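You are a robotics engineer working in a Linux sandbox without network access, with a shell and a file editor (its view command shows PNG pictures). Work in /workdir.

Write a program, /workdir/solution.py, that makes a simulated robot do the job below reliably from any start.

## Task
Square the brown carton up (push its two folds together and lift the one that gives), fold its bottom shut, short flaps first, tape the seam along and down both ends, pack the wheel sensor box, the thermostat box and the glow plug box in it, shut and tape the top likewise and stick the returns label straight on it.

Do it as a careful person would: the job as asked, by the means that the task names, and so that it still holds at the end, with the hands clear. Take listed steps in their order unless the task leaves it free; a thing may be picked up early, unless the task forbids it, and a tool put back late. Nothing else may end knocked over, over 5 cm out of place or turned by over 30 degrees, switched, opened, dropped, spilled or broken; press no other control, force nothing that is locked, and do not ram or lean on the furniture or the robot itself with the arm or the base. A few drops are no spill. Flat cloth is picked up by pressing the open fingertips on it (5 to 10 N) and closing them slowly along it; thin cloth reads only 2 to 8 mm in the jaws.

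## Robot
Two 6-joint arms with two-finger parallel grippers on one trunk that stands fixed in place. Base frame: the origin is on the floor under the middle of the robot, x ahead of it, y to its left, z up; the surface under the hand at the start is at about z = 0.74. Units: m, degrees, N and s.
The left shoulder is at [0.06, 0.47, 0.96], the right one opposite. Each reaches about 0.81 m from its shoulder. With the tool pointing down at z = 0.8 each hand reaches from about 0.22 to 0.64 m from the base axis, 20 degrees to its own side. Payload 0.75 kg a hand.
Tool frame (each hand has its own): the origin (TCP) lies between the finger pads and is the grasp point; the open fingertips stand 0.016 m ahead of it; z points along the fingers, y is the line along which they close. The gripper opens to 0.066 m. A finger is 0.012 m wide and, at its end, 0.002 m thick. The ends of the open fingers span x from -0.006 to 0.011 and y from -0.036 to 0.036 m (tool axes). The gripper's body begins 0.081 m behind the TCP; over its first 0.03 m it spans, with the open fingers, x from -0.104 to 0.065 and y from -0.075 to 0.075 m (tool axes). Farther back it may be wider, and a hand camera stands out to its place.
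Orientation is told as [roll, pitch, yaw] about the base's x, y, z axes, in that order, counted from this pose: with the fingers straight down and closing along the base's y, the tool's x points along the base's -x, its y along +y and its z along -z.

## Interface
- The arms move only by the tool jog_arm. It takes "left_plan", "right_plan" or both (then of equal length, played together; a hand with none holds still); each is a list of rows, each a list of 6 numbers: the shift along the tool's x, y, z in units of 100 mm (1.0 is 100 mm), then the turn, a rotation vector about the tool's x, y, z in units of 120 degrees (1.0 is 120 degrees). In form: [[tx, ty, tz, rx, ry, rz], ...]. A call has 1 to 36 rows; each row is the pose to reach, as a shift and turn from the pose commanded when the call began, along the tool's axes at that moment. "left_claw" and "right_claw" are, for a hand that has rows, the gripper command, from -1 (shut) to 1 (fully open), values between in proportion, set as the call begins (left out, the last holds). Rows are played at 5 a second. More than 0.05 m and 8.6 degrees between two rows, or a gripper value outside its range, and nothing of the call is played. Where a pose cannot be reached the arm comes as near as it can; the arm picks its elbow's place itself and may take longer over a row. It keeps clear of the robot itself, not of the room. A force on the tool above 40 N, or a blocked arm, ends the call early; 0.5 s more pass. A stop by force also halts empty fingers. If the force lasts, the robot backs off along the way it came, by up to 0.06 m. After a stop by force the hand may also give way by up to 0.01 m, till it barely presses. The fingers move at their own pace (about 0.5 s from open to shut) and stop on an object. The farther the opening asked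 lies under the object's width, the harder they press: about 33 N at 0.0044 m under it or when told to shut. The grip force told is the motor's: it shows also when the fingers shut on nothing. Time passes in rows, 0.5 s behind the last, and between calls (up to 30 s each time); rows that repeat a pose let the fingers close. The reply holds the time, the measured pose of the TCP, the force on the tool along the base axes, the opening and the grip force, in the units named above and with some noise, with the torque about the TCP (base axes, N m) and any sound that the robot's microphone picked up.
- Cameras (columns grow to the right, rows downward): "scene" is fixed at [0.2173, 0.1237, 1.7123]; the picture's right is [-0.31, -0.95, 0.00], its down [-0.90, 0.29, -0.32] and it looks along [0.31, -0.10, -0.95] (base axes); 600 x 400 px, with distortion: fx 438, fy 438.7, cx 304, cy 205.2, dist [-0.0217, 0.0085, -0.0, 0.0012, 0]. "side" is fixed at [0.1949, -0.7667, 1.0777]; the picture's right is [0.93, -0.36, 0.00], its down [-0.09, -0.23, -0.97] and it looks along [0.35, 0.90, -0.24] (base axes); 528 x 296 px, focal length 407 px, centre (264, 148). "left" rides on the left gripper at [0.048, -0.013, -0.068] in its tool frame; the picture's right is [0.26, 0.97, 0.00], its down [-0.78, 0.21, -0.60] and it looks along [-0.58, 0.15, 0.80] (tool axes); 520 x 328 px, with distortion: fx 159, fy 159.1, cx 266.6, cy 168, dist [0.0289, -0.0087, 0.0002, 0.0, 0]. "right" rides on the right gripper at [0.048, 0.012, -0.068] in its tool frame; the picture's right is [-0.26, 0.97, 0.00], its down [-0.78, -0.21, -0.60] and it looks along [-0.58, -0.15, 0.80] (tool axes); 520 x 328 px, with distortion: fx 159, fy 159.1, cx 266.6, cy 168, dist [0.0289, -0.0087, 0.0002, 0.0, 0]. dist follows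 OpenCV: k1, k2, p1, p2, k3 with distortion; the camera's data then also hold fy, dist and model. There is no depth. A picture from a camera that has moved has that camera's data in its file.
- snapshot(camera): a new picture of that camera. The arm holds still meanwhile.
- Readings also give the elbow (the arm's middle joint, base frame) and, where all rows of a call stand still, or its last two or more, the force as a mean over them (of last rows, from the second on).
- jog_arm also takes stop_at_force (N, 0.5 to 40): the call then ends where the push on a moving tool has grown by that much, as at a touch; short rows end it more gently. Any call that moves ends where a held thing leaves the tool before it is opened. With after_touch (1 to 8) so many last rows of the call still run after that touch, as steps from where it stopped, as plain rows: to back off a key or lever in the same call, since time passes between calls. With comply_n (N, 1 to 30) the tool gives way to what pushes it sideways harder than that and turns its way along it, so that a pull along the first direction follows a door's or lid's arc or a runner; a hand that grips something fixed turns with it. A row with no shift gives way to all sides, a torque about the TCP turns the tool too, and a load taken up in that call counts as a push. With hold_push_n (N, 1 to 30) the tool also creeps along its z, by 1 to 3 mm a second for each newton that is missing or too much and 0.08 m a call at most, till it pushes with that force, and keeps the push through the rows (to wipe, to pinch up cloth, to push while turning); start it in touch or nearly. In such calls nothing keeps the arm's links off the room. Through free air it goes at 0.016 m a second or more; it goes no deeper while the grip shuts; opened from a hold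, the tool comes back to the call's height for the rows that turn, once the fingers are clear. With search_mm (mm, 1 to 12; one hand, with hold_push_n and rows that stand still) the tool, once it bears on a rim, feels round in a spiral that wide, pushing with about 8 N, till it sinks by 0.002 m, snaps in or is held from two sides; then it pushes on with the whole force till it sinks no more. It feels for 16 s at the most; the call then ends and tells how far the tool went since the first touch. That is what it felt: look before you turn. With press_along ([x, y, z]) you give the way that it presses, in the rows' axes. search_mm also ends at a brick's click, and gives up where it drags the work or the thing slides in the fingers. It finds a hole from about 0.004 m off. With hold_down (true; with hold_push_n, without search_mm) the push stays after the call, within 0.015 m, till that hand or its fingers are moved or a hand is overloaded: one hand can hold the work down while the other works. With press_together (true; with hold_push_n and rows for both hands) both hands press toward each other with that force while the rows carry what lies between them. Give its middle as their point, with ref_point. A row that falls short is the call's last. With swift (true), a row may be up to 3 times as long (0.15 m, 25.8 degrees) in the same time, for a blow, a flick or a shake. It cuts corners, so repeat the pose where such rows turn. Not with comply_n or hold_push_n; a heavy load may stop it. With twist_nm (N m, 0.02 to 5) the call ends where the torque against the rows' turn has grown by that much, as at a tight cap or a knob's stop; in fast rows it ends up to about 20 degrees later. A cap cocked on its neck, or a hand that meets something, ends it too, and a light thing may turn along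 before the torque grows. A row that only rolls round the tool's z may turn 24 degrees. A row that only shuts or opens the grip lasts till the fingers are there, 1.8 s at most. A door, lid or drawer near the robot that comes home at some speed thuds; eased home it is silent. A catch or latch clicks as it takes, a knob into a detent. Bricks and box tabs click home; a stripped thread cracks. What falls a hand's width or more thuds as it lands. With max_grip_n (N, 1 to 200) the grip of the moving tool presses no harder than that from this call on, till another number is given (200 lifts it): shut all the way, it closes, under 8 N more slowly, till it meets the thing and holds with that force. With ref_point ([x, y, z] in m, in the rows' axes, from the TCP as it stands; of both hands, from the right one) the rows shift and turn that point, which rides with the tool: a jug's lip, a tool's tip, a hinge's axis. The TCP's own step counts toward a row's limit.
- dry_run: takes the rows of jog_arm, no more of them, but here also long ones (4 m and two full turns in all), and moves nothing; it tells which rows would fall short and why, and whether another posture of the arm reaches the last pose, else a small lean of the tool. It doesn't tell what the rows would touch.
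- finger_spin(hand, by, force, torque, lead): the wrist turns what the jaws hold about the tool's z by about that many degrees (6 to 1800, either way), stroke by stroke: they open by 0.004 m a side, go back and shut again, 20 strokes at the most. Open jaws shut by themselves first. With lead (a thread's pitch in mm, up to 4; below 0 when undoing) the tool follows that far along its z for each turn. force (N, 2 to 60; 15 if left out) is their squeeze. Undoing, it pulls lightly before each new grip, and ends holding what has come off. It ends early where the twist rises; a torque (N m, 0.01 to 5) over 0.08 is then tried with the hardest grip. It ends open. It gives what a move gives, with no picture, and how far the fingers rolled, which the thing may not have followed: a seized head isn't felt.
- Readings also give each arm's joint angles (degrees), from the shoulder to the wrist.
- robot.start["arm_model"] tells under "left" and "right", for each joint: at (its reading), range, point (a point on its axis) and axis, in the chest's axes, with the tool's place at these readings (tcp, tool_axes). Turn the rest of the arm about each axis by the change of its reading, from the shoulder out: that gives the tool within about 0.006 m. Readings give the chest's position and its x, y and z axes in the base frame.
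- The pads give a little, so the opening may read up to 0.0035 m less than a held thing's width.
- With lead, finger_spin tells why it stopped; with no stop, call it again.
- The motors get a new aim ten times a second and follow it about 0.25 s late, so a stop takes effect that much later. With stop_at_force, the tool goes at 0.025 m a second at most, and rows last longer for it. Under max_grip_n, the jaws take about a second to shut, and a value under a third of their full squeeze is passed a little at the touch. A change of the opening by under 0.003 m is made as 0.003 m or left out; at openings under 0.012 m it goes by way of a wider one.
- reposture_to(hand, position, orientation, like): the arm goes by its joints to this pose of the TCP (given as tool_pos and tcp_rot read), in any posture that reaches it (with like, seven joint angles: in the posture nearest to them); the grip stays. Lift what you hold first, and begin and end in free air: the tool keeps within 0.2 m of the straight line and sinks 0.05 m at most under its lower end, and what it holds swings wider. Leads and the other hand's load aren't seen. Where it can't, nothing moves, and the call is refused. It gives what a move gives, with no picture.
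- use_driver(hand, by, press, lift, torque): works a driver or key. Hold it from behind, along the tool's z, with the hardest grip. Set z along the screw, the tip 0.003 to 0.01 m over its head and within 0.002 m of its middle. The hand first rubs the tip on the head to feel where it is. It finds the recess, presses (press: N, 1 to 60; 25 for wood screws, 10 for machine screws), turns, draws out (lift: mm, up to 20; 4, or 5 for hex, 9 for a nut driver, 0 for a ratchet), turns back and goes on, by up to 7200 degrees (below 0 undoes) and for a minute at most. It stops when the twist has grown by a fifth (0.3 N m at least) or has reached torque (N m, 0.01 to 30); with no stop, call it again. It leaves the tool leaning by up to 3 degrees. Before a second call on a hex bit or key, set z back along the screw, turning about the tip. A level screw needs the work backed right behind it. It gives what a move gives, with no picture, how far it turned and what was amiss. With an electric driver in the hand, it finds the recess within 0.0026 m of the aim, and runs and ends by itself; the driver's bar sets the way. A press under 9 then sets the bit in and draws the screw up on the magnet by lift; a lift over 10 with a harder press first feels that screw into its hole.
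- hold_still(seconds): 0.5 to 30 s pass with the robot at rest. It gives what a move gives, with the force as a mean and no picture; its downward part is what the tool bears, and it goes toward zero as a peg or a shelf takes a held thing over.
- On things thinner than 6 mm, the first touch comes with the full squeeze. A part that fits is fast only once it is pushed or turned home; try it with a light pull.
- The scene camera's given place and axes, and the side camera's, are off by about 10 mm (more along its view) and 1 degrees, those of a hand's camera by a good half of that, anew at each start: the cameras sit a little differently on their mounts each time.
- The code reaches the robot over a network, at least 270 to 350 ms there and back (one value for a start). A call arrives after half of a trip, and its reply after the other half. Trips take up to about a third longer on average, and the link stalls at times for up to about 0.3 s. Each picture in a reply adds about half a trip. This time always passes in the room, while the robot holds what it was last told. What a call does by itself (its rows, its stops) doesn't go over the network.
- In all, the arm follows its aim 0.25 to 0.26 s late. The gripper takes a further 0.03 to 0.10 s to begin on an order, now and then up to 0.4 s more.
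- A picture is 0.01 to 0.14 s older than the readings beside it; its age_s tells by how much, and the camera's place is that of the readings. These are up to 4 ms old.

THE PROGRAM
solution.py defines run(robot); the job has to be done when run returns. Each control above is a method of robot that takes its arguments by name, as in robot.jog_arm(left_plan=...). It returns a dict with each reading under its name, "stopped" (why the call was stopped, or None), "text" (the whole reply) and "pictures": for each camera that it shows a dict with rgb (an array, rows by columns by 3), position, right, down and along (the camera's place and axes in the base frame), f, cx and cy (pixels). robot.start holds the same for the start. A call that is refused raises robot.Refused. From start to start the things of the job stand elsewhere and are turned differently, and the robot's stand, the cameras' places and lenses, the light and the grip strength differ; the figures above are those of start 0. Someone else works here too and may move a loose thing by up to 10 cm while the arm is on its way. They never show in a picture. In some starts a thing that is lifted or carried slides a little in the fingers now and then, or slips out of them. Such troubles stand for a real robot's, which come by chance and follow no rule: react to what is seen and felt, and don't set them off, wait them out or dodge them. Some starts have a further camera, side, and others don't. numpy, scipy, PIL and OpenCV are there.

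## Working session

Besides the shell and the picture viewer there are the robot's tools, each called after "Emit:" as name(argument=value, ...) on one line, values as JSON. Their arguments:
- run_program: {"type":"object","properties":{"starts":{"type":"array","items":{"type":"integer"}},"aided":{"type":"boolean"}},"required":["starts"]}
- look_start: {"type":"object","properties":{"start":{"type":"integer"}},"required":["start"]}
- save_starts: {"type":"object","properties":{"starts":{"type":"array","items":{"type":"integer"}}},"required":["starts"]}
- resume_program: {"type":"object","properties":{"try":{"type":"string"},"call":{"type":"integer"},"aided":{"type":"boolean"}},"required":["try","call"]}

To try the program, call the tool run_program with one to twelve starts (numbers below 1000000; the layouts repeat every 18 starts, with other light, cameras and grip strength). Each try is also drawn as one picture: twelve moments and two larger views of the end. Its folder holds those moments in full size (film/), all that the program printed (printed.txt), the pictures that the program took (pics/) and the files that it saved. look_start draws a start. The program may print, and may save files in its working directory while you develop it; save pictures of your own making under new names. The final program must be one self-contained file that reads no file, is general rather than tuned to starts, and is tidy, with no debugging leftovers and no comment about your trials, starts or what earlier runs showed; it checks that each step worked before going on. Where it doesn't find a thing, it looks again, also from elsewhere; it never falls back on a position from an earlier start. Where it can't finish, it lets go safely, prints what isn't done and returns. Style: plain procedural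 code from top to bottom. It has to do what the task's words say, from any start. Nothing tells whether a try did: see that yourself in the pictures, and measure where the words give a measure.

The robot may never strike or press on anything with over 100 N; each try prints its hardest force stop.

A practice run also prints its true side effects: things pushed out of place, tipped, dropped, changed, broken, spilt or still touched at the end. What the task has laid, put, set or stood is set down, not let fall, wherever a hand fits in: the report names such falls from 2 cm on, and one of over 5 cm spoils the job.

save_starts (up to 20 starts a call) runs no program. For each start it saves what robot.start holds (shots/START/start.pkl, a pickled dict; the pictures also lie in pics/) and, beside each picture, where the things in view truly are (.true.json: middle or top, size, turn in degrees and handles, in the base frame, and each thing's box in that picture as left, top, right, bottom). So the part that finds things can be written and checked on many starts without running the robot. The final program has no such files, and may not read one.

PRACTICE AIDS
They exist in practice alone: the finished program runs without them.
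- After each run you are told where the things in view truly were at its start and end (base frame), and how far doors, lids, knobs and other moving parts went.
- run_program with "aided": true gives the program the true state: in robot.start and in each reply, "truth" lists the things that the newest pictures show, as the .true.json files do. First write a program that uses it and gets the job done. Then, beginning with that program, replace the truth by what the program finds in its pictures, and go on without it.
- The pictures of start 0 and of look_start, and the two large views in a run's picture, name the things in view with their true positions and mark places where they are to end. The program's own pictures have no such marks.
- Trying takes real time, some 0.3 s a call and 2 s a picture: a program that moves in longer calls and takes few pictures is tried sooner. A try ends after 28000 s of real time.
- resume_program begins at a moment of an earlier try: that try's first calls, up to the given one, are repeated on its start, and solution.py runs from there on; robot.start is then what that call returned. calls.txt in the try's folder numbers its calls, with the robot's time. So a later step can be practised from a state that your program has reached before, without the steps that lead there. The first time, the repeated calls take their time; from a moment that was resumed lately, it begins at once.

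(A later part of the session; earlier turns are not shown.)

```bash
cd /workdir && cat src/5_carton.py
```

```text
# ---------------------------------------------------------------- squaring and turning the carton

# Where the carton stands (x, y, yaw) while it is folded, taped, packed and labelled.
WORK = (0.435, -0.05, 37)


def level_frame(state):
    """The carton's middle, and level axes with y along its seam."""
    return state[:3].copy(), spin(Z, state[YAW])


def upper_flaps():
    return FLAPS[round(cos(things["carton"].state[PITCH]))]


def sheared(state, angle):
    """The state of the lying carton once its short walls have swung to an angle."""
    other = state.copy()
    other[:3] += spin(Z, state[YAW])[:, 1] * WIDE / 2 * (cos(state[SHEAR]) - cos(angle))
    other[SHEAR] = angle
    return on_bench("carton", other)


def pin_pose(state, inward, height, dip=43):
    """The left fingertips, flat, at the edge of the lying carton's lowest flap."""
    middle, axes = level_frame(sheared(state, 90))
    spot = vec(-LONG_HINGE - FLAP + inward, -0.035, BENCH + height - middle[2])
    return compose((middle, axes), tip_at(spot, pointing(-27, dip, -90), y=0.002))


def lifting_way(state, first, last, gap=0.0):
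    """The right fingers' way as they push the right fold toward the left one and lift it."""
    middle, axes = level_frame(sheared(state, 90))
    way = []
    for angle in np.linspace(first, last, 1 + int(abs(last - first) / 4)):
        lean = np.interp(angle, (0, 20, 60, 90), (3, 15, 50, 55))
        fold = spin(X, -angle) @ vec(np.interp(angle, (60, 90), (0, 0.035)), -0.167, -0.004)
        press = vec(0, np.interp(angle, (2, 15), (0.003, 0.015)), np.interp(angle, (2, 30), (0.01, 0.003)))
        spot = vec(-0.07, -0.123, -WIDE / 2) + fold + spin(X, -max(angle, 90 - lean)) @ (press - Z * gap)
        way.append(compose((middle, axes), tip_at(spot, pointing(90, 90 - lean), x=-0.006)))
    return way


def squaring_ways(state):
    beside = lifting_way(state, state[SHEAR], state[SHEAR], 0.016)
    return {"left": [pin_pose(state, -0.016, 0.04, 47), pin_pose(state, -0.015, -0.003, 47), pin_pose(state, -0.015, 0.009)],
            "right": [shifted(beside[0], Z * 0.06)] + beside + lifting_way(state, state[SHEAR], 133)[::5]}


def room_to_square(state):
    """How much room there is for the hands and for the flat carton itself."""
    middle, axes = level_frame(state)
    spots = middle + np.array(list(product(np.linspace(-0.137, 0.137, 9), np.linspace(-0.205, 0.205, 13), [0.01]))) @ axes.T
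    return min(*[room(hand, way, 0, ("carton", *BOXES)) for hand, way in squaring_ways(state).items()],
               *[distance(spots, block).min() - 0.012 for name in ("gun", "feeder", "leaflet") for block in blocks(name)])


def dragging_way(hand, start, end, axes):
    """Fingertips press on a spot and drag it to another. They aim beyond both, as the arm gives, more so at long reach."""
    sink = Z * min(0.003 + 0.04 * norm((start - shoulder(hand))[:2])**2, 0.012)
    beyond = end + (end - start) * 0.01 / max(norm(end - start), 0.008)
    spots = [start + Z * 0.05, start - sink, beyond - sink, end - sink / 3, end + Z * 0.05]
    return [tip_at(spot, axes, x=0.006) for spot in spots]


def slide_flat():
    """Drag the flat carton to where there is room to square it."""
    state = things["carton"].state
    goals = [np.r_[x, y, state[2:YAW], yaw, state[SHEAR:]]
             for x, yaw, y in product((0.48, 0.47, 0.46), (0, -5, 3, -10, 6), np.arange(-0.03, 0.06, 0.02))]
    goal = max(goals, key=lambda goal: min(room_to_square(goal), 0.003))

    def plan():
        spots = {hand: [middle + axes @ vec(-0.02, 0.11 * SIDE[hand], 0.003) for middle, axes in map(level_frame, (state, goal))]
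                 for hand in SIDE}
        return {hand: dragging_way(hand, *spots[hand], pointing(-30 * SIDE[hand], 70)) for hand in SIDE}

    for _ in range(4):
        near = (abs(state - goal)[[0, 1, YAW]] < (0.012, 0.025, 4)).all()
        if state[SHEAR] > 10 or near and room_to_square(state) > -0.003:
            return
        move(approach("carton", plan, 0.02, BOXES), step=0.008, free=True)
        state[:] = goal
        look("carton")
    raise Trouble("there is no room to square the carton")


def pin_lower_layer(state):
    """Feel for the bench, then set the left fingertips on the strip of the lowest flap that sticks out."""
    def height():
        position, axes = actual("left")
        return (position + axes @ vec(0, 0.002, 0.016))[2] - BENCH

    move({"left": pin_pose(state, -0.015, 0.01, 47)}, step=0.01, free=True)
    move({"left": pin_pose(state, -0.015, -0.007, 47)}, step=0.005)
    bench = height()
    move({"left": pin_pose(state, -0.015, bench + 0.009)}, free=True)
    move({"left": pin_pose(state, -0.01, bench + 0.0065)}, free=True)
    inward = 0.015 * (state[SHEAR] > 20)
    move({"left": [pin_pose(state, inward + x, bench + z) for x, z in ((0.004, 0.0065), (0.01, 0), (0.007, -0.012))]}, step=0.003)


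def square_up():
    """Push the right fold in against the pinned lower layer, lift it, and hold it past upright till it stays square."""
    state = things["carton"].state
    seek("carton", [sheared(state, angle) for angle in ((2,) if state[SHEAR] < 10 else (2, 45, 65, 85))])
    slide_flat()
    ways = approach("carton", lambda: squaring_ways(state), 0, BOXES)
    start, farthest = state.copy(), 134.5 if state[SHEAR] < 75 else 138
    pin_lower_layer(start)
    try:
        move({"right": ways["right"][:2]}, step=0.01, free=True)
        state[:] = sheared(start, 90)
        move({"right": lifting_way(start, start[SHEAR], farthest)}, step=0.015)
        call("hold_still", seconds=20)
        move({"right": lifting_way(start, farthest, 70)}, free=True)
    finally:
        back = -level_frame(start)[1][:, 0]
        move({"left": [meant("left", back * x + Z * z) for x, z in ((0.005, 0.014), (0.022, 0.02), (0.035, 0.07))]},
             step=0.008, free=True)
    call("hold_still", seconds=3)
    look("carton", SIDE, [sheared(start, angle) for angle in (2, 70, 90)])
    if not 86 - job.failures < state[SHEAR] < 98:
        raise Trouble("the carton did not stay square")


def carton_way(x, y, pitch, yaw):
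    """Poses that lift the carton just off the bench, turn it and set it down at a place."""
    start = things["carton"].state
    way, changing = [pose_of(start)], [0, 1, PITCH, YAW]
    for share in np.linspace(0, 1, 10):
        state = start.copy()
        state[changing] += ((x, y, pitch, yaw) - start[changing]) * np.clip(share * vec(1.2, 1.5, 1, 1.5) - [0.2, 0, 0, 0], 0, 1)
        way.append(shifted(pose_of(on_bench("carton", state)), Z * 0.014))
    return way + [shifted(way[-1], -Z * 0.015)]


def flap_hold(hand, dip, roll):
    """In the carton's axes, the pose that has the tip of an open short flap between the jaws."""
    state = things["carton"].state
    end = 1 if state[FLAPS[-1][0]] > 45 else -1
    flap = carton_blocks(state)[FLAPS[end][hand == "right"] - SHEAR - 1]
    return flap.middle + Z * end * (FLAP / 2 - 0.013), spin(Y, -state[PITCH]) @ pointing(0, dip, roll)


def carrying_ways(x, y, pitch, yaw):
    """The hands' ways to the open short flaps, with the carton to a place, and away from it."""
    def carrying_way(hand, roll, dip):
        way = [compose(pose, flap_hold(hand, dip, roll)) for pose in carton_way(x, y, pitch, yaw)]
        back = pointing(state[YAW], dip + 20)[:, 2] * -0.055
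        away = shifted(way[-1], back) if pitch % 180 else (way[-1][0] + Z * 0.045, pointing(yaw, 68, roll))
        return [shifted(way[0], back), *way, away]

    state = things["carton"].state
    dips = (22, 18, 25, 14) if pitch != state[PITCH] else (35, 45, 55) if pitch % 180 else (68, 80, 55)
    return {hand: roomiest(hand, [carrying_way(hand, *lean) for lean in product((0, 180), dips)], 0.04) for hand in SIDE}


def carry(x, y, pitch, yaw):
    """Take the carton by its open short flaps and set it down at a place."""
    state = things["carton"].state
    ways = approach("carton", partial(carrying_ways, x, y, pitch, yaw), 0.04)
    move({hand: way[:2] for hand, way in ways.items()}, step=0.01)
    try:
        grip(SIDE, 15, 0.0005, 0.008)
        move({hand: way[2:-2] for hand, way in ways.items()}, step=0.014)
        move({hand: way[-2] for hand, way in ways.items()}, step=0.005)
        state[:] = on_bench("carton", [x, y, 0, 0, pitch, yaw, *state[SHEAR:]])
    finally:
        set_jaws(SIDE, 0.03)
    move({hand: way[-1] for hand, way in ways.items()}, step=0.01, free=True)
    look("carton", SIDE)


def stand_up(pitch):
    """Bring the carton from lying, with open flaps toward the robot, to standing at the working place."""
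    state = things["carton"].state
    if state[PITCH] != pitch:
        if min(room(hand, way, 0.04) for hand, way in carrying_ways(0.41, 0, pitch, 0).items()) < 0.003:
            carry(0.49, 0.04, state[PITCH], 0)
        carry(0.41, 0, pitch, 0)
    to_work()


def shove(x, y, yaw):
    """Slide the standing carton to a place, two opposite corners of it between the open jaws."""
    state = things["carton"].state
    dips = (50, 65, 35) if state[upper_flaps()].min() > 45 else (33,)

    def shoving_way(hand, diagonal, dip):
        out = vec(diagonal, 1, 0) * SIDE[hand]
        at = tip_at(out * vec(FLANK - 0.022, END - 0.022, 0) + Z * 0.03, pointing(heading(-out), dip), -0.006)
        near = [shifted(at, out * 0.02 + Z * 0.04), shifted(at, out * 0.015)]
        start, end = level_frame(state), (vec(x, y, state[2]), spin(Z, yaw))
        return [*[compose(start, pose) for pose in near], *[compose(blend(start, end, k / 4), at) for k in range(5)],
                *[compose(end, pose) for pose in near[::-1]]]

    def plan():
        options = [{hand: roomiest(hand, [shoving_way(hand, diagonal, dip) for dip in dips], 0.066) for hand in SIDE}
                   for diagonal in (1, -1)]
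        return max(options, key=lambda ways: min(0, *[room(hand, way, 0.066) for hand, way in ways.items()]))

    move(approach("carton", plan, 0.066), step=0.008, turn=3, free=True)
    state[[0, 1, YAW]] = x, y, yaw
    look("carton", SIDE)


def to_work():
    state = things["carton"].state
    for _ in range(3):
        if norm(state[:2] - WORK[:2]) < 0.02 and abs(state[YAW] - WORK[2]) < 6:
            return
        if state[upper_flaps()].max() < 20:
            carry(*WORK[:2], state[PITCH], WORK[2])
        else:
            shove(*WORK)
    raise Trouble("the carton does not get to the working place")


def lay_down():
    """Take the carton, its bottom up, between the fingertips of both hands and lay it with its open top toward the robot."""
    state = things["carton"].state

    def squeeze(hand, depth):
        axes = pointing(-90 * SIDE[hand], 8 * (hand == "right"))
        spot = tip_at(vec(-0.042, SIDE[hand] * (WALL - depth), 0.012), axes)
        return compose((np.zeros(3), spin(Y, -180)), spot)

    def plan():
        way = carton_way(0.48, 0.03, 270, 0)
        return {hand: [compose(way[0], squeeze(hand, -0.025))] + [compose(pose, squeeze(hand, 0.0055)) for pose in way]
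                + [compose(way[-1], squeeze(hand, -0.025))] for hand in SIDE}

    shove(0.43, 0, 15)
    ways = approach("carton", plan, 0.045)
    move({hand: way[:2] for hand, way in ways.items()}, step=0.005)
    move({hand: way[2:-2] for hand, way in ways.items()}, step=0.012)
    move({hand: way[-2:] for hand, way in ways.items()}, step=0.006, free=True)
    state[:] = on_bench("carton", [0.48, 0.03, 0, 0, 270, 0, *state[SHEAR:]])
    look("carton")
```

```bash
cd /workdir && cat src/6_seal.py
```

```text
# ---------------------------------------------------------------- folding and taping

GUN_GRIP = vec(0.182, 0.033, 0.007), spin(Z, 180)
# How far the tape runs down each end wall: nearly to its middle, so that the two strips do not overlap.
TAIL = 0.047


def at_carton(spot, axes, x=0.0):
    """The tool pose with the fingertips at a spot, all in the carton's level axes."""
    return compose(level_frame(things["carton"].state), tip_at(spot, axes, x))


def fingertips(hand):
    """Where a hand's fingertips are, in the carton's level axes."""
    position, axes = compose(inverse(level_frame(things["carton"].state)), actual(hand))
    return position + axes @ vec(0.006, 0, 0.016)


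def beside_flap(hinge, angle, radius, gap):
    """A spot outside a flap that is folded in by an angle."""
    out = unit(hinge * [1, 1, 0])
    return hinge + (Z * cos(angle) - out * sin(angle)) * radius + (out * cos(angle) + Z * sin(angle)) * gap


def fold_short_flaps():
    """Fold both short flaps far in and hold them there, so that they spring back only to level."""
    def push(hand, angle, gap=0.002):
        spot = beside_flap(vec(0, END * SIDE[hand], SHORT_HINGE), angle, np.interp(angle, (90, 135), (0.06, 0.04)), gap)
        axes = pointing(-90 if hand == "left" else 60, np.interp(angle, (0, 90, 150), (55, 60, 75)))
        return at_carton(spot + X * 0.015 * (hand == "right"), axes, np.interp(angle, (30, 60), (-0.006, 0.006)))

    def plan():
        return {hand: [push(hand, 0, 0.03)] + [push(hand, angle) for angle in range(0, 161, 5)] for hand in SIDE}

    seek("carton")
    to_work()
    move(approach("carton", plan, 0, BOXES))
    call("hold_still", seconds=12)
    move({hand: [push(hand, angle) for angle in range(150, 49, -10)] + [push(hand, 40, 0.06)] for hand in SIDE}, free=True)
    state, flaps = things["carton"].state, upper_flaps()[:2]
    state[flaps] = 93
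    scan_flaps(look("carton", SIDE), flaps)
    if state[flaps].min() < 84:
        raise Trouble("a short flap springs up again")


def fold_long_flaps():
    """Fold both long flaps shut, the nearer one ahead, so that the open left hand ends up holding down both."""
    def push(hand, angle, gap=0.0):
        gap += np.interp(angle, (0, 90), (0.002, -0.003))
        if hand == "left":
            spot = beside_flap(vec(FLANK, 0, LONG_HINGE), angle, 0.063, gap) + vec(-0.024, 0.07, 0)
            return at_carton(spot - X * np.interp(angle, (40, 80), (0, slide)), pointing(-90, 50), 0.006)
        spot = beside_flap(vec(-FLANK, 0, LONG_HINGE), np.interp(angle, (0, 20, 55), (0, 20, 90)),
                           np.interp(angle, (30, 55), (0.063, 0.04)), gap + 0.004)
        return at_carton(spot + Y * 0.07, pointing(0, 45))

    def plan():
        return {hand: [shifted(push(hand, 0, 0.02), Z * 0.05), push(hand, 0, 0.02)]
                + [push(hand, angle) for angle in range(0, 91, 5)] for hand in SIDE}

    state = things["carton"].state
    # An empty carton slides a little before its unbroken creases give.
    slide = 0.012 if state[PITCH] == 180 and state[upper_flaps()[2:]].max() < 20 else 0
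    set_jaws(["left"], 0.048)
    set_jaws(["right"], 0)
    move(approach("carton", plan, None))
    state[upper_flaps()] = 90
    move({"left": push("left", 90, -0.007)}, step=0.004)
    move({"right": [push("right", 90, 0.02), push("right", 20, 0.05)]}, step=0.01, free=True)
    look("carton", SIDE)
    across, _, height = fingertips("left")
    if abs(across) > 0.02 or height > LID + 0.009:
        raise Trouble("the long flaps do not lie shut under the left hand")


def raising_path(gun, lean=0):
    """Postures that grip the lying gun and tip it up on its roller, the wrist bending in the arm's own plane."""
    start, axes = compose(gun, GUN_GRIP)
    across = unit(np.cross(Z, start - shoulder("right")))
    foot = (vec(0, 0, 0.029) - GUN_GRIP[0]) @ GUN_GRIP[1]
    way = []
    for angle in np.linspace(lean, 74, 13):
        turned = spin(across, -angle) @ axes @ spin(Z, min(35, 0.65 * angle))
        position = gun[0] + Z * (0.011 * sin(angle) - 0.029) - turned @ foot
        way.append((position - across * (across @ (position - start)), turned))
    way += [shifted(way[-1], Z * height) for height in (0.01, 0.02, 0.04, 0.06, 0.08, 0.1)]
    return postures_along("right", way, posture_near("right", way[0], vec(0, 30, 70, 0, 80, 0)))


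def gun_way(gun, lean=0):
    """The way down to the lying gun's handle, with the hand leaning toward the robot."""
    position, axes = compose(gun, GUN_GRIP)
    axes = spin(gun[1][:, 0], -lean) @ axes
    return [(position - axes[:, 2] * 0.05, axes), (position, axes)]


def take_gun():
    def plan():
        return {"right": roomiest("right", [gun_way(place("gun"), lean) for lean in range(0, 41, 8)], 0.05, ["gun"])}

    way = approach("gun", plan, 0.05)["right"]
    move({"right": way}, step=0.008)
    grip(["right"], 200, 0.017, 0.034)
    hold("right", "gun", 3)
    set_pose(things["gun"].state, inverse(GUN_GRIP))
    path = raising_path(things["gun"].home, norm(turn_between(way[1][1], gun_way(things["gun"].home)[1][1])))
    swing("right", path[:13])
    arm["right"].weight = 5
    swing("right", path[13:])
    settle("right")


def put_gun_back():
    """Lay the gun where it lay, or as near to there as the upright hand reaches."""
    homes = [shifted(things["gun"].home, -X * nearer) for nearer in np.arange(0, 0.15, 0.005)]
    home = max(homes, key=lambda home: room("right", gun_way(home), 0.05) > 0)
    path = raising_path(home)
    travel("right", path[-1])
    swing("right", path[:11:-1])
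    arm["right"].weight = 3
    swing("right", path[11::-1])
    unhold("gun")
    set_pose(things["gun"].state, home)
    set_jaws(["right"], 0.045)
    move({"right": meant("right", Z * 0.06)}, free=True)
    look("gun", ["right"])


def roller_pose(y, z, facing, pitch, gap=0.0, force=0.0, pry=0.0):
    """The tool pose that has the gun's roller at a gap from, or pressing on, a spot along the seam or under it.

    facing is the way that the carton faces there, pitch that of the handle, both about the axis across the seam.
    To press on an end wall, the hand twists further by pry, as the handle first levers the jaws apart.
    """
    normal, handle = vec(0, sin(facing), cos(facing)), vec(0, cos(pitch), sin(pitch))
    roller = vec(0, y, LID + z) + normal * (ROLLER + gap)
    position, axes = compose((roller, np.c_[handle, np.cross(X, handle), X]), inverse(pose_of(things["gun"].state)))
    give = normal * force * vec(0, 0.0014, 0.001)
    twist = np.cross(roller - position, normal * force) * 5 + X * pry * normal[1]
    return compose(level_frame(things["carton"].state), (position - give, spin(-twist) @ axes))


def guide_roller(*stops, **options):
    move({"right": [roller_pose(*stop) for stop in stops]}, step=0.006, turn=2.5, **options)


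def start_tape():
    """Press the tape's end on the right wall, harder if need be, till it unwinds. Give the twist that this took."""
    first = np.interp(link.now["right_finger_force"], (22, 33, 43), (17, 8, 4))
    for pry in first + vec(0, 4, 8):
        look_in_hand("gun", ("scene", "left"))
        guide_roller((-WALL, -0.02, -90, 95, 0.02), (-WALL, -TAIL - 0.004, -90, 95, 0.015), (-WALL, -TAIL, -90, 95, 0.009), free=True)
        link.heard = ""
        guide_roller(*[(-WALL, z, -90, 95, 0, 5, pry) for z in (-TAIL, 0.03 - TAIL)])
        if "rip" in link.heard:
            return pry
        guide_roller((-WALL, 0.03 - TAIL, -90, 95, 0.02), free=True)
    raise Trouble("the tape does not take hold")


def end_tape(first):
    """Roll the tape down the left wall, harder if need be, and tip the gun till its blade cuts it."""
    for pitch, pry in zip((30, 27, 24), first + vec(0, 4, 8)):
        guide_roller((WALL, -0.019, 90, pitch, 0.005), free=True)
        link.heard = ""
        guide_roller((WALL, -0.019, 90, pitch, -0.005), *[(WALL, z, 90, pitch, 0, 6, pry) for z in (-0.019, -TAIL)])
        guide_roller((WALL, -TAIL, 90, 36, 0, 5, pry))
        if "rip" in link.heard:
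            break
        guide_roller((WALL, -TAIL, 90, 38, 0.005), (WALL, -0.019, 90, 38, 0.005))
    for pitch in (43, 50, 57, 64, 71):
        if not link.heard.endswith("snap"):
            guide_roller((WALL, -TAIL, 90, pitch, 0, 5, pry))
    guide_roller((WALL, -TAIL, 90, 60, 0.024), (WALL, 0.04, 90, 63, 0.024), (-0.02, 0.05, 90, 75), free=True)


def draw_tape():
    """Roll tape up the right end, along the seam and down the left end, and cut it there."""
    def steadying_pose(height):
        return at_carton(vec(0.07, 0.06, LID + height), pointing(-152, 48), 0.006)

    begin_way("right", [roller_pose(-WALL, 0.03, -90, 95, 0.03), roller_pose(-WALL, -TAIL, -90, 95, 0.015)])
    look("carton", ["left"])
    pry = start_tape()
    guide_roller((-WALL, 0, -90, 95, 0, 5, pry), (-WALL, 0.004, -80, 92, 0.003), free=True)
    look_in_hand("gun", ("scene", "left"))
    guide_roller((-WALL, 0.003, -75, 92, 0.003), (-WALL, 0, -40, 88, 0.005), (0.012 - WALL, 0, 0, 85, 0.004),
                 (0.014 - WALL, 0, 0, 85, 0, 15), (-0.03, 0, 0, 80, 0, 15))
    move({"left": meant("left", Z * 0.03)}, free=True)
    move({"left": steadying_pose(0.02)}, jaws=0)
    move({"left": steadying_pose(-0.012)}, step=0.005)
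    guide_roller((WALL, 0, 0, 78, 0, 15))
    guide_roller((WALL, 0, 45, 75), (WALL, 0, 60, 70, 0.004), free=True)
    look_in_hand("gun", ["scene"])
    guide_roller((WALL, 0, 80, 60, 0.004), (WALL, -0.012, 90, 30, 0.004))
    end_tape(0.9 * pry)
    move({"left": meant("left", Z * 0.04)}, free=True)


def tape_share(views, start, end, facing):
    """The share of a line on the carton, given in its level axes, that is redder than the card to its sides."""
    middle, axes = level_frame(things["carton"].state)
    spots = np.linspace(start, end, 20)[:, None] + np.outer([-0.014, -0.01, 0.01, 0.014, -0.039, -0.035, 0.035, 0.039], X)
    points, taped = middle + spots @ axes.T, np.zeros(len(spots), bool)
    for view in views:
        lab = sample(view.lab, project(view, points))
        redness, uncovered = lab[..., 1] / (lab[..., 0] + 16), lab[..., 2] > 6
        card = redness[:, 4:][uncovered[:, 4:]]
        if card.size > 10 and (eye(view)[0] - points[0, 0]) @ axes @ facing > 0.02:
            taped |= (redness * uncovered)[:, :4].mean(axis=1) > np.median(card) + 0.15
    return taped.mean()


def seam_share(views):
    return tape_share(views, (0, 0.01 - WALL, LID), (0, WALL - 0.01, LID), Z)


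def check_tape():
    """Look at the seam and at both ends."""
    for hand, side in SIDE.items():
        ways = [[at_carton(vec(0, 0.155 * side, 0.05), pointing(-90 * side - turn, dip))]
                for turn, dip in product((0, 15, -15), (80, 65, 95))]
        begin_way(hand, roomiest(hand, ways, 0.066, ()), 0.066, ())
    views = look("carton", SIDE)
    ends = [tape_share(views, (0, s * WALL, LID - 0.008), (0, s * WALL, LID - 0.035), s * Y) for s in (1, -1)]
    if min(seam_share(views), *ends) < 0.9:
        raise Trouble("the tape does not lie all along the seam and down both ends")


def seal():
    """Shut the long flaps of the carton's upper end and tape them."""
    state, flaps = things["carton"].state, upper_flaps()[2:]
    if job.failures:
        clear_away()
        seek("gun")
        guesses = np.tile(state, (3, 1))
        guesses[:, flaps] = [0], [52], [90]
        seek("carton", list(guesses))
        views = [snapshot("scene")]
        if seam_share(views) > 0.3:
            state[flaps] = 90
        else:
            state[flaps] = 40
            scan_flaps(views, flaps)
        to_work()
    fold_long_flaps()
    take_gun()
    draw_tape()
    put_gun_back()
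    check_tape()
```

```bash
cd /workdir && cat src/7_pack.py src/8_job.py
```

```text
# ---------------------------------------------------------------- packing

FLOOR = BENCH + 2 * BOARD
# The boxes lie side by side along the seam: at the near wall, at the far wall, and the last between them.
SLOTS = dict(zip(BOXES, (-1, 1, 0)))


def box_opening(name):
    return min(BOXES[name][1][1] + 0.016, 0.066)


def picking_way(name):
    """The best way to come down on a box, and the room that it has."""
    state, height = things[name].state, BOXES[name][1][2] / 2 + (-0.004 if SLOTS[name] else 0.003)
    poses = [(state[:3] + Z * height, pointing(state[YAW] + turn, 70)) for turn in (0, 180)]
    ways = [[shifted(pose, Z * 0.055), pose] for pose in poses]
    return max([(way, room("left", way, box_opening(name), [name])) for way in ways], key=lambda pair: pair[1])


def freeing_shift(name):
    """The shortest shift that brings a box to where the hand has reach and room to take it."""
    state, own = things[name].state, blocks(name)[0]
    rim = own.middle + (np.array(list(product(np.linspace(-1, 1, 7), (-1, 0, 1), [0]))) * own.half) @ own.axes.T
    others = [block for other in things if other != name for block in blocks(other)]
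    for far, turn in product((0.03, 0.06, 0.09, 0.13, 0.18), range(0, 360, 30)):
        shift = spin(Z, state[YAW] + turn) @ X * far
        clear = np.min([distance(rim + np.linspace(0 * X, shift, 9)[:, None], block).min(axis=1) for block in others], axis=0)
        state[:3] = own.middle + shift
        good = clear.min() > min(clear[0] - 0.001, 0.005) and state[0] > min(own.middle[0], 0.37) and picking_way(name)[1] > 0.008
        state[:3] = own.middle
        if good:
            return shift
    raise Trouble(f"there is no way to get at the {name}")


def drag_box(name):
    state = things[name].state

    def plan():
        shift = freeing_shift(name)
        spot = state[:3] + Z * BOXES[name][1][2] / 2 - unit(shift) * 0.006
        ways = [dragging_way("left", spot, spot + shift, pointing(heading(spot - shoulder("left")) + turn, dip))
                for turn, dip in product((0, 30, -30), (60, 80, 50, 40))]
        return {"left": roomiest("left", ways, 0.015, [name])}

    ways = approach(name, plan, 0.015)
    if picking_way(name)[1] < 0.001:
        move(ways, step=0.008, free=True)
        state[:3] += ways["left"][-1][0] - ways["left"][0][0]


def take_box(name):
    for _ in range(5):
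        way, space = picking_way(name)
        if space < 0.001:
            drag_box(name)
        else:
            begin_way("left", way, box_opening(name), [name])
        look(name, ["left"])
        way, space = picking_way(name)
        if space > -0.001 and alike(way[0], meant("left")):
            move({"left": way}, step=0.008, jaws=box_opening(name))
            grip(["left"], 14, BOXES[name][1][1] - 0.006, BOXES[name][1][1] + 0.004)
            hold("left", name, 1)
            move({"left": shifted(way[0], Z * 0.02)}, free=True)
            return
    raise Trouble(f"the {name} cannot be taken")


def entering_way(hand, pose):
    """The way into the open carton, down to a pose."""
    home = unit((shoulder(hand) - pose[0]) * [1, 1, 0])
    return [shifted(pose, Z * (BENCH + height - pose[0][2]) + home * back) for height, back in ((0.25, 0.05), (0.16, 0))] + [pose]


def in_carton(name):
    """The corners of a box, in the carton's level axes."""
    position, axes = compose(inverse(level_frame(things["carton"].state)), place(name))
    return position + (list(product((-0.5, 0.5), repeat=3)) * BOXES[name][1]) @ axes.T


def middle_gap():
    """From where to where, across the carton, the first two boxes leave room for the third."""
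    near, far, _ = BOXES
    return vec(in_carton(near)[:, 0].max(), in_carton(far)[:, 0].min())


def look_inside(names):
    """Look straight down into the carton and find some boxes on its floor."""
    rest("right")
    ways = [[at_carton(vec(0, 0.05, 0.17), pointing(-90, 70, roll))] for roll in (160, -160, 145, -145)]
    begin_way("left", roomiest("left", ways, 0.066, ()), 0.066, ())
    views = look("carton", ["left"])[1:]
    middle, axes = level_frame(things["carton"].state)
    for name in names:
        x, y, _ = middle + axes[:, 0] * SLOTS[name] * 0.05
        guess = vec(x, y, FLOOR + BOXES[name][1][2] / 2, 0, 0, heading(axes[:, 1]))
        if not locate(views, name, [guess], (0.05, 0.05, 30), 0.33):
            raise Trouble(f"the {name} is not seen in the carton")


def work_inside(hand, spots, dips, roll, lean):
    """Take the shut fingertips through some spots in the carton, leaning so that the hand stays in its middle."""
    def way_at(dip):
        poses = [at_carton(vec(x, y, z), spin(Y, np.clip(-550 * x, -lean, lean)) @ pointing(-90, dip + 200 * y, roll), 0.006)
                 for x, y, z in spots]
        return entering_way(hand, poses[0]) + poses[1:-1] + entering_way(hand, poses[-1])[::-1]

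    rest("right" if hand == "left" else "left")
    way = roomiest(hand, map(way_at, dips), 0, ("carton", *BOXES))
    begin_way(hand, way, 0, ("carton", *BOXES))
    move({hand: way[:3]}, step=0.015, free=True)
    move({hand: way[2:-2]}, step=0.006, turn=4)
    move({hand: way[-2:]}, free=True)
    look_inside(job.placed)


def spread_boxes(width):
    """Push the two packed boxes to the long walls, each near both its ends."""
    look_inside(job.placed)
    for beyond in (0.001, 0.004, 0.008):
        if np.diff(middle_gap()) > width + 0.009:
            return
        spots = [(middle_gap().mean(), 0)]
        for name, along in zip(np.repeat(job.placed, 2), (-0.024, 0.016, 0.012, -0.02)):
            x, y = SLOTS[name] * (WIDE / 2 - BOXES[name][1][1] + beyond), in_carton(name)[:, 1].mean() + along
            spots += [(x / 3, y), (x, y), (x / 3, y)]
        work_inside("left", [(x, y, -0.028) for x, y in spots + [(0, 0)]], (68, 64, 60), roll=0, lean=20)
    if np.diff(middle_gap()) < width + 0.004:
        raise Trouble("there is no room for the last box")


def centre_boxes():
    """Draw the boxes by their ends to the middle of the seam, clear of where the short flaps swing."""
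    def overhang(name):
        corners = in_carton(name)
        swept = np.sqrt(FLAP**2 - (SHORT_HINGE - corners[:, 2].max())**2)
        return abs(corners[:, 1]).max() + swept - END - 0.002 * job.failures

    if job.failures:
        look_inside(BOXES)
    for beyond, name in product((0.001, 0.002, 0.004), BOXES):
        if overhang(name) > -0.003:
            x, y, z = in_carton(name).mean(axis=0).clip(-0.039, 0.039)
            end = np.sign(y) * (BOXES[name][1][0] / 2 + 0.016 - beyond)
            start = end + y + np.sign(y) * 0.007
            down = [(0, np.sign(y) * 0.045, 0.012), (x, start, 0.012), (x, start, z + 0.004)]
            work_inside("right", [*down, (x, end, z + 0.004), *down[::-1]], vec(92, 95, 98) + 4 * np.sign(y),
                        roll=180 * (y < 0), lean=14)
    if max(map(overhang, BOXES)) > 0:
        raise Trouble("a box lies in the way of the short flaps")


def put_in(name):
    """Set the held box down in its slot. Near a wall it is tilted, and the hand dodges round the flap's edge."""
    state, size, side = things[name].state, BOXES[name][1], SLOTS[name]

    def plan():
        middle, axes = level_frame(things["carton"].state)
        spot = middle * [1, 1, 0] + axes @ vec(across + sin(17 * side) * (size[2] / 2 - 0.004), 0.006 if side < 0 else 0.001, 0)
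        spot[2] = FLOOR + lift + (size[2] * cos(17 * side) + size[1] * abs(sin(17 * side))) / 2
        poses = [compose((spot, axes @ spin(Y, -17 * side) @ spin(Z, turn)), inverse(pose_of(state))) for turn in (90, -90)]
        *above, pose = entering_way("left", min(poses, key=lambda pose: pose[1][:, 2] @ axes[:, 1]))
        dodge = [shifted(pose, axes @ vec(-side * x, 0, z)) for x, z in ((0, 0.09), (0.014, 0.068), (0.014, 0.042))]
        return {"left": [*above, *dodge, pose]}

    across, lift, play = (0.028 * side, 0.002, 0.01) if side else (middle_gap().mean(), 0.01, 0.006)
    approach("carton", plan, None, BOXES)
    look_in_hand(name)
    way = plan()["left"]
    move({"left": way}, step=0.009)
    if actual("left")[0][2] > way[-1][0][2] + 0.013:
        move({"left": way[1::-1]}, step=0.012, free=True)
        raise Trouble(f"the {name} does not get down to the carton's floor")
    unhold(name)
    set_jaws(["left"], size[1] + play)
    move({"left": way[1::-1]}, step=0.012, free=True)


def pack(name):
    state = things[name].state
    if not things[name].holder:
        seek("carton")
        to_work()
        rest("right")
        seek(name, [on_bench(name, [*state[:2], 0, 0, 0, state[YAW]])])
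        if (abs(in_carton(name).mean(axis=0)[:2]) > (FLANK, END)).any():
            if not SLOTS[name]:
                spread_boxes(BOXES[name][1][1])
            take_box(name)
    if things[name].holder:
        put_in(name)
    look_inside([*job.placed, name])
    job.placed.append(name)


# ---------------------------------------------------------------- the label

def take_label():
    """Pinch the label where it sticks out of the feeder, and draw it off."""
    def plan():
        ways = []
        for azimuth in (90, 100, 70, 50):
            out = max(-0.03 * cos(azimuth), 0.016 * cos(azimuth)) + 0.002 * job.failures
            pose = vec(-0.049 - out, -0.032, 0), pointing(azimuth, 12, 90)
            shifts = [vec(-0.004, -0.04, 0.004), vec(0, -0.012, 0), 0 * X, vec(-0.004, 0, 0.004), vec(0, 0, 0.04), vec(0.04, 0, 0.11)]
            ways.append([compose(place("label"), shifted(pose, shift)) for shift in shifts])
        return {"right": roomiest("right", ways, 0.03, ("label", "feeder"))}

    way = approach("label", plan, 0.03, ["feeder"])["right"]
    move({"right": way[:2]}, step=0.008, free=True)
    move({"right": way[2]}, step=0.005)
    grip(["right"], 200, -1, 0.004)
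    hold("right", "label", 0)
    move({"right": way[3:]}, step=0.008, free=True)


def lay_label():
    """Lay the label on the nearer top flap, along the seam, and pin it there while the right fingers slide off it."""
    def lay(height, aside=0.0):
        pose = vec(-0.042 - aside, -min(height, 0.04)**2 / 0.22, LID + height), spin(Z, -90)
        return compose(compose(level_frame(things["carton"].state), pose), pinch)

    def plan():
        spots = [(0.07, 0.03, 0.06), (-0.04, -0.035, 0.03), (-0.04, -0.035, -0.012), (-0.04, -0.035, 0.012),
                 (-0.04, 0, 0.015), (-0.04, 0, -0.012), (-0.04, 0, 0.03)]
        ways = [[at_carton(Z * LID + spot, pointing(azimuth, 52), 0.006) for spot in spots] for azimuth in range(-135, -100, 10)]
        return {"right": [lay(0.1), lay(0.011)], "left": roomiest("left", ways, 0)}

    pinch = inverse(pose_of(things["label"].state))
    set_jaws(["left"], 0)
    pinning = approach("carton", plan, None)["left"]
    move({"right": lay(0.06)}, free=True)
    move({"right": [lay(height) for height in (0.04, 0.03, 0.02, 0.011)]}, step=0.004)
    unhold("label")
    job.placed.append("label")
    move({"left": pinning[:-1]}, step=0.008)
    move({"right": lay(0.015)}, jaws=0.013, pause=3)
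    move({"right": [lay(0.015, 0.04), lay(0.05, 0.08)]}, step=0.004, free=True)
    move({"left": pinning[-1]}, step=0.008, free=True)
    rest("right")


def label_on_lid():
    middle, axes = level_frame(things["carton"].state)
    return vec(*middle + axes @ vec(-0.042, 0, LID), 0, 0, heading(-axes[:, 1]))


def stick_label():
    """Bring the label to the carton and press it on all over."""
    def plan():
        spots = [(-0.05, 0.05), *product(np.linspace(-0.05, 0.05, 7), (0.012, -0.01, 0.012)), (0.05, 0.07)]
        return {"left": [at_carton(vec(-0.042, y, LID + height), pointing(-90, 55), 0.006) for y, height in spots]}

    label = things["label"]
    if not label.holder:
        clear_away()
        seek("carton")
        seek("label", label.home and [vec(*label.home[0], 0, 0, heading(label.home[1][:, 0])), label_on_lid()])
        if label.state[2] < label_on_lid()[2] - 0.01:
            take_label()
    if label.holder:
        lay_label()
    label.state[:] = label_on_lid()
    move(approach("carton", plan, 0.03, ["label"]), step=0.008, free=True)
    set_jaws(["left"], 0.066)
    look("carton", ["left"])
    look("label", ["left"], [label_on_lid()])
    if abs(wrap(label.state[YAW] - label_on_lid()[YAW], 180)) > 5:
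        print("The label is stuck on, but askew.")
# ---------------------------------------------------------------- the job

def turned_states(*pitches):
    state = things["carton"].state
    return [on_bench("carton", [*state[:PITCH], pitch, *state[YAW:]]) for pitch in pitches]


def stand_bottom_up():
    seek("carton", turned_states(90, 180))
    stand_up(180)


def turn_over():
    seek("carton", turned_states(180, 270, 360))
    if things["carton"].state[PITCH] == 180:
        lay_down()
    stand_up(360)


def clear_away():
    for hand in SIDE:
        rest(hand)


TRIES = 4
STEPS = [("finding the things", survey),
         ("squaring the carton", square_up),
         ("standing it bottom up", stand_bottom_up),
         ("folding the bottom's short flaps", fold_short_flaps),
         ("shutting and taping the bottom", seal),
         ("turning the carton over", turn_over),
         *[(f"packing the {name}", partial(pack, name)) for name in BOXES],
         ("centring the boxes", centre_boxes),
         ("folding the top's short flaps", fold_short_flaps),
         ("shutting and taping the top", seal),
         ("sticking the label on", stick_label),
         ("taking the hands clear", clear_away)]


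def back_off():
    """After trouble, note what the hands have lost, take the empty ones away and put the gun back."""
    call("hold_still", seconds=2)
    for name, held in things.items():
        if held.holder and name != "label" and opening(held.holder) < 0.01:
            unhold(name)
            held.state[2:YAW] = AREAS[name][0][2:YAW]
    for hand in SIDE:
        if not len(arm[hand].held):
            withdraw(hand)
    if "gun" in things and things["gun"].holder:
        put_gun_back()


def put_back(name):
    """Set a held box or the label down where it was taken."""
    hand = things[name].holder
    pose = compose(things[name].home, inverse(pose_of(things[name].state)))
    way = [shifted(pose, Z * 0.06), pose]
    begin_way(hand, way, None, ["feeder"])
    move({hand: way}, step=0.008)
    unhold(name)
    set_jaws([hand], opening(hand) + 0.016)
    move({hand: way[0]}, free=True)


def attempt(title, action):
    """Do something, and tell whether it worked."""
    try:
        action()
    except (Trouble, link.robot.Refused) as trouble:
        print(f"Trouble while {title}: {trouble}.")
        return False
    return True


def work_through(steps):
    for index, (title, step) in enumerate(steps):
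        for job.failures in range(TRIES):
            if attempt(title, step):
                break
            if not attempt("backing off", back_off):
                attempt("backing off", back_off)
        else:
            for name in [name for name in things if things[name].holder]:
                attempt(f"putting the {name} back", put_gun_back if name == "gun" else partial(put_back, name))
            attempt("taking the hands clear", clear_away)
            print("Not done:", ", ".join(title for title, _ in steps[index:]))
            return
    print("The carton is packed, taped and labelled.")


def run(robot):
    link.robot = robot
    link.now.update(robot.start)
    for hand in SIDE:
        settle(hand)
    work_through(STEPS)
```

```bash
cd /workdir && cat dev/r.py dev/lg.sh dev/mk.sh dev/build.sh dev/stub.sh; dev/lg.sh 097_start219 0 400 . | cut -c1-220 | tail -70
```

```text
"""run harness: logs to log.txt, saves snapshots and checkpoints, compares estimates with the truth"""
exec(open('/workdir/dev/h.py').read())
import builtins
D.trace=();D.cams=('left','right');D.names=['carton'];D.log=None;D.save=True;D.step=0;D.tag=0
def print(*a,**k):
    if D.mock: return builtins.print(*a,**k)
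    if D.log is None: D.log=open('log.txt','w')
    builtins.print(f'[{D.n}]',*a,file=D.log,flush=True)
    if str(a[0]).startswith(('Trouble','Not done','The ')): builtins.print(f'[{D.n}]',*[str(x)[:130] for x in a])
def note(r):
    for t in r.get('truth') or []: D.truth[t['name']]=t
    if 'truth' in r: D.seen=[t['name'] for t in r['truth']]
def stack(tb=None): return '>'.join(f'{f.name}:{f.lineno}' for f in (traceback.extract_tb(tb) if tb else traceback.extract_stack()) if '/src/' in f.filename and f.name not in('call','follow','move','attempt','work_through','run','snapshot','begin_way'))
class Proxy:
    def __getattr__(s,name):
        if name in('start','Refused'): return getattr(D.robot,name)
        def f(**k):
            r=getattr(D.robot,name)(**k);D.n+=1
            if D.mock: return r
            if name=='snapshot':
                note(r);D.last=r.get('truth') or []
                if D.save:
                    c=k['camera'];p=r['pictures'][c];cv2.imwrite(f's{D.n:03d}_{c}.png',p['rgb'][:,:,::-1]);link.now.update(r)
                    pickle.dump(dict(dump(),pic={k:v for k,v in p.items() if k!='rgb'},truth=r.get('truth')),open(f's{D.n:03d}_{c}.pkl','wb'))
            else:
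                extra=[l[:330] for l in r['text'].split('\n') if not l.startswith(('time_s','left_','right_','chest','left joints','right joints','stops so far'))]
                pickle.dump((D.n,name,stack(),k,{a:b for a,b in r.items() if a not in('pictures','truth')}),open('calls.pkl','ab'))
                print('  .',stack(),*[f"{h[0]}F={fmt(r[h+'_contact_force'],1)} o={r[h+'_opening']*1000:.1f}" for h in SIDE if h+'_plan' in k],*extra)
                if any(t in stack() for t in D.trace):
                    T=[];link.now.update(r)
                    for c in D.cams: s.snapshot(camera=c);T+=D.last
                    print('     true',*[error_of(n,T).split('|')[-1] for n in D.names],*[f'{h[0]}tip={fmt(actual(h)[0]+actual(h)[1][:,2]*.016)}' for h in SIDE])
            return r
        return f
def error_of(name,truth):
    s=things[name].state
    if name=='carton':
        t=true_state(truth,s);return fs(s)+' | true '+fs(t)
    T={t['name']:t for t in truth};p,R=place(name)
    t=T.get({'label':'returns label','gun':'red tape gun'}.get(name,name))
    if name=='gun': p=p+R@GUNC
    return f"{fmt(p)} {heading(R[:,0]):.0f}"+(f" | true-est {fmt(V(*t['centre'])-p)} yaw {wrap(t['yaw']-heading(R[:,0]),90):.0f} tilt {t['tilt']}" if t else '')
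GUNC=V(.1402,.05,0)
_snapshot,_locate,_attempt,_lih,_scan,_best=snapshot,locate,attempt,look_in_hand,scan_flaps,best_posture
def snapshot(camera,*a):
    v=_snapshot(camera,*a);v.truth=getattr(D,'last',[]);return v
def locate(views,name,*a):
    t=time.process_time();ok=_locate(views,name,*a)
    if ok or 'keep_track' not in stack(): print('look',name,''.join(v.camera[0] for v in views),f'{agreement(views,name):.2f}' if ok else 'FAIL',error_of(name,sum((v.truth for v in views),[])),f'{time.process_time()-t:.0f}s')
    return ok
def scan_flaps(views,flaps):
    _scan(views,flaps);print('scan',error_of('carton',sum((v.truth for v in views),[])))
def look_in_hand(name,*a):
    s=things[name].state.copy();_lih(name,*a);d=things[name].state-s;print('in hand',name,fmt(d[:3]),fmt(d[3:6],1),error_of(name,D.truth.values()).split('|')[-1])
_share,_inside=tape_share,look_inside
def tape_share(views,a,b,facing):
    r=_share(views,a,b,facing);D.shares=getattr(D,'shares',[])[-2:]+[r]
    if facing[2] and len(views)>1: print('tape',D.shares)
    return r
def look_inside(names):
    _inside(names)
    if not D.mock:
        m,a=level_frame(true_state(D.truth.values(),things['carton'].state))
        print('inside',*[fmt(in_carton(n).mean(0)[:2])+'/'+(fmt((D.truth[n]['centre']-m)@a-Z*in_carton(n).mean(0)) if n in D.truth else '') for n in names],fmt(middle_gap()) if len(names)>1 else '')
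def best_posture(hand,poses,*a,**k):
    r=_best(hand,poses,*a,**k)
    if r[1]<-.004 and sys._getframe(1).f_code.co_name=='begin_way': print('NO POSTURE',hand,r[1]);why(hand,poses)
    return r
def cp(name):
    if not D.mock: pickle.dump(dump(),open(f'cp_{name}.pkl','wb'));print(f'== cp {name} t={link.now["time_s"]:.0f}')
def attempt(title,action):
    titles=[t for t,_ in STEPS]
    if title in titles and D.step!=titles.index(title): D.step=titles.index(title);cp(D.step)
    def traced():
        try: action()
        except Trouble as e:
            print('raised at',stack(e.__traceback__))
            if not D.mock:
                T=[];cp(f't{D.n}')
                for c in ['scene',*SIDE]+['side']*('side' in D.robot.start.get('pictures',{})): link.robot.snapshot(camera=c);T+=D.last
                if 'carton' in things: print('state',error_of('carton',T))
            raise
    return _attempt(title,traced)
def begin(robot,run=None,name=None):
    D.robot=robot;link.robot=Proxy()
    if run: restore(pickle.load(open(glob.glob(f'/workdir/runs/{run}*/cp_{name}.pkl')[0],'rb')))
    else:
        link.now.update(robot.start);note(robot.start)
        for h in SIDE: settle(h)
def go(robot,run=None,first=0,last=None,tries=4):
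    global TRIES
    TRIES=tries;begin(robot,run,first);D.step=first
    work_through(STEPS[first:last])
    if last: cp(last)
def at(robot,f):
    """take up the state saved with a snapshot"""
    D.robot=robot;link.robot=Proxy();restore(pickle.load(open(glob.glob(f'/workdir/runs/{f}_*.pkl')[0],'rb')));D.truth={}
#!/bin/bash
# lg.sh RUN_startN FROM TO [all]: compact log between two calls
for f in /workdir/runs/$1*/log.txt; do echo "# $f" | sed 's/.workdir.runs.//'; awk -v a=${2:-0} -v b=${3:-9999} '{n=substr($1,2)+0; if(n>=a&&n<=b)print}' $f | grep -E "${4:-^\[[0-9]+\] [a-zA-Z=]|^\[[0-9]+\]    [0-9 ]|heard|stopped}" | grep -v "Not done\|rip$" | sed 's/ 0\/0\/0\/0//g; s/ [?0]\/[?0]\/[?0]\/[?0]//g; s/ [?90]*\/[?90]*\/[?90]*\/[?90]*\( \|$\)/\1/g; s/  */ /g; s/ | true (?,?,?) ? ? ? ?/ |/; s/ [0-9]s$//; s/look //; s/ box//' | cut -c1-190; done
#!/bin/bash
export OMP_NUM_THREADS=1; cd /workdir/dev
printf '%s\n' "$@" | xargs -P2 -I{} sh -c 'python3 mock.py {} > /tmp/mk_{} 2>&1'
python3 - "$@" <<'PY'
import sys
G={}
for i in sys.argv[1:]:
    G.setdefault('\n'.join(l[:150] for l in open('/tmp/mk_'+i).read().splitlines()[1:] if not l.startswith(('pin','tape','Not done','calls')))[-1500:].replace('The carton is packed, taped and labelled.','OK'),[]).append(i)
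for k,v in G.items(): print('--',*v,k)
PY
#!/bin/bash
# concatenate src into solution.py
cd /workdir; python3 - <<'PY'
import glob
open('solution.py','w').write('\n\n\n'.join(open(f).read().strip('\n') for f in sorted(glob.glob('src/*.py')))+'\n')
PY
python3 -m py_compile solution.py && wc -l solution.py
#!/bin/bash
# stub.sh 'body of run'
printf "exec(open('/workdir/dev/r.py').read())\ndef run(robot):\n    global TRIES\n    %s\n" "$1" > /workdir/solution.py
[70] . square_up:107>slide_flat:82>approach:119>travel:355>swing:181 lF=(-6,5,1) o=20.3
[71] . square_up:107>slide_flat:82>approach:119>travel:355>swing:181 rF=(-8,-8,2) o=20.3
[74] carton slr 0.88 (486,47,747) 0 90 4 2 | true (487,42,747) 0 90 3 2
[75] . square_up:107>slide_flat:82 lF=(0,1,-5) o=20.3 rF=(-2,-1,-6) o=20.3
[76] carton s 0.91 (482,49,747) 0 90 3 2 | true (482,44,747) 0 90 2 2
[77] . square_up:107>slide_flat:82>approach:119>travel:355>swing:181 lF=(-4,6,1) o=20.3
[78] . square_up:107>slide_flat:82>approach:119>travel:355>swing:181 rF=(4,4,-4) o=20.3
[81] carton slr 0.88 (481,49,747) 0 90 3 2 | true (482,44,747) 0 90 2 2
[82] . square_up:107>slide_flat:82 lF=(0,2,-4) o=20.3 rF=(-1,-1,-5) o=20.3
[83] carton s 0.91 (482,48,747) 0 90 2 2 | true (483,43,747) 0 90 1 2
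[83] raised at square_up:107>slide_flat:85
[83] == cp t83 t=195
[87] state (482,48,747) 0 90 2 2 | true (483,43,747) 0 90 1 2
[87] Trouble while squaring the carton: there is no room to square the carton.
[88] . back_off:42
[89] carton s 0.90 (482,48,747) 0 90 2 2 | true (483,43,747) 0 90 1 2
[90] . square_up:107>slide_flat:82>approach:119>travel:355>swing:181 lF=(-5,5,1) o=20.3
[91] . square_up:107>slide_flat:82>approach:119>travel:355>swing:181 rF=(8,10,-3) o=20.3
[94] carton slr 0.89 (482,48,747) 0 90 2 2 | true (483,43,747) 0 90 1 2
[95] . square_up:107>slide_flat:82 lF=(-1,0,-5) o=20.3 rF=(0,-0,-5) o=20.3
[96] carton s 0.91 (483,48,747) 0 90 3 2 | true (484,43,747) 0 90 2 2
[97] . square_up:107>slide_flat:82>approach:119>travel:355>swing:181 lF=(-6,6,0) o=20.3
[98] . square_up:107>slide_flat:82>approach:119>travel:355>swing:181 rF=(1,0,-4) o=20.3
[101] carton slr 0.88 (483,48,747) 0 90 3 2 | true (484,43,747) 0 90 2 2
[102] . square_up:107>slide_flat:82 lF=(-1,0,-5) o=20.3 rF=(0,-0,-4) o=20.3
[103] carton s 0.91 (483,47,747) 0 90 3 2 | true (484,42,747) 0 90 2 2
[104] . square_up:107>slide_flat:82>approach:119>travel:355>swing:181 lF=(-6,6,0) o=20.3
[105] . square_up:107>slide_flat:82>approach:119>travel:355>swing:181 rF=(-2,-3,-4) o=20.3
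[108] carton slr 0.88 (483,46,747) 0 90 3 2 | true (484,42,747) 0 90 2 2
[109] . square_up:107>slide_flat:82 lF=(1,1,-6) o=20.3 rF=(-1,0,-5) o=20.3
[110] carton s 0.91 (483,49,747) 0 90 2 2 | true (483,44,747) 0 90 2 2
[111] . square_up:107>slide_flat:82>approach:119>travel:355>swing:181 lF=(-6,4,1) o=20.3
[112] . square_up:107>slide_flat:82>approach:119>travel:355>swing:181 rF=(-4,-6,0) o=20.3
[115] carton slr 0.88 (483,49,747) 0 90 2 2 | true (483,44,747) 0 90 2 2
[116] . square_up:107>slide_flat:82 lF=(-2,-0,-5) o=20.3 rF=(-1,-2,-5) o=20.3
[117] carton s 0.90 (483,49,747) 0 90 3 2 | true (484,44,747) 0 90 2 2
[117] raised at square_up:107>slide_flat:85
[117] == cp t117 t=250
[121] state (483,49,747) 0 90 3 2 | true (484,44,747) 0 90 2 2
[121] Trouble while squaring the carton: there is no room to square the carton.
[122] . back_off:42
[123] carton s 0.90 (483,49,747) 0 90 3 2 | true (484,44,747) 0 90 2 2
[124] . square_up:107>slide_flat:82>approach:119>travel:355>swing:181 lF=(-4,4,3) o=20.3
[125] . square_up:107>slide_flat:82>approach:119>travel:355>swing:181 rF=(4,4,-3) o=20.3
[128] carton slr 0.88 (483,49,747) 0 90 3 2 | true (484,44,747) 0 90 2 2
[129] . square_up:107>slide_flat:82 lF=(-0,1,-5) o=20.3 rF=(-2,-1,-5) o=20.3
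[130] carton s 0.91 (484,49,747) 0 90 3 2 | true (485,44,747) 0 90 2 2
[131] . square_up:107>slide_flat:82>approach:119>travel:355>swing:181 lF=(-6,6,1) o=20.3
[132] . square_up:107>slide_flat:82>approach:119>travel:355>swing:181 rF=(-7,-8,1) o=20.3
[135] carton slr 0.88 (484,49,747) 0 90 3 2 | true (485,44,747) 0 90 2 2
[136] . square_up:107>slide_flat:82 lF=(-0,-1,-5) o=20.3 rF=(-2,-1,-4) o=20.3
[137] carton s 0.90 (485,48,747) 0 90 3 2 | true (486,43,747) 0 90 2 2
[138] . square_up:107>slide_flat:82>approach:119>travel:355>swing:181 lF=(-6,5,2) o=20.3
[139] . square_up:107>slide_flat:82>approach:119>travel:355>swing:181 rF=(-8,-9,0) o=20.3
[142] carton slr 0.88 (485,48,747) 0 90 3 2 | true (486,43,747) 0 90 2 2
[143] . square_up:107>slide_flat:82 lF=(-1,0,-4) o=20.3 rF=(-2,-2,-5) o=20.3
[144] carton s 0.91 (481,49,747) 0 90 3 2 | true (482,44,747) 0 90 2 2
[145] . square_up:107>slide_flat:82>approach:119>travel:355>swing:181 lF=(-6,6,1) o=20.3
[146] . square_up:107>slide_flat:82>approach:119>travel:355>swing:181 rF=(-7,-6,-0) o=20.3
[149] carton slr 0.88 (481,49,747) 0 90 3 2 | true (482,44,747) 0 90 2 2
[150] . square_up:107>slide_flat:82 lF=(0,0,-4) o=20.3 rF=(-1,-2,-5) o=20.3
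[151] carton s 0.91 (483,48,747) 0 90 2 2 | true (483,43,747) 0 90 2 2
[151] raised at square_up:107>slide_flat:85
[151] == cp t151 t=303
[155] state (483,48,747) 0 90 2 2 | true (483,43,747) 0 90 2 2
[155] Trouble while squaring the carton: there is no room to square the carton.
[156] . back_off:42
[156] == cp 13 t=309
[157] . clear_away:22>rest:390>travel:355>swing:181 lF=(5,-0,2) o=20.3
[158] . clear_away:22>rest:390>travel:355>swing:181 rF=(6,1,2) o=20.3
```

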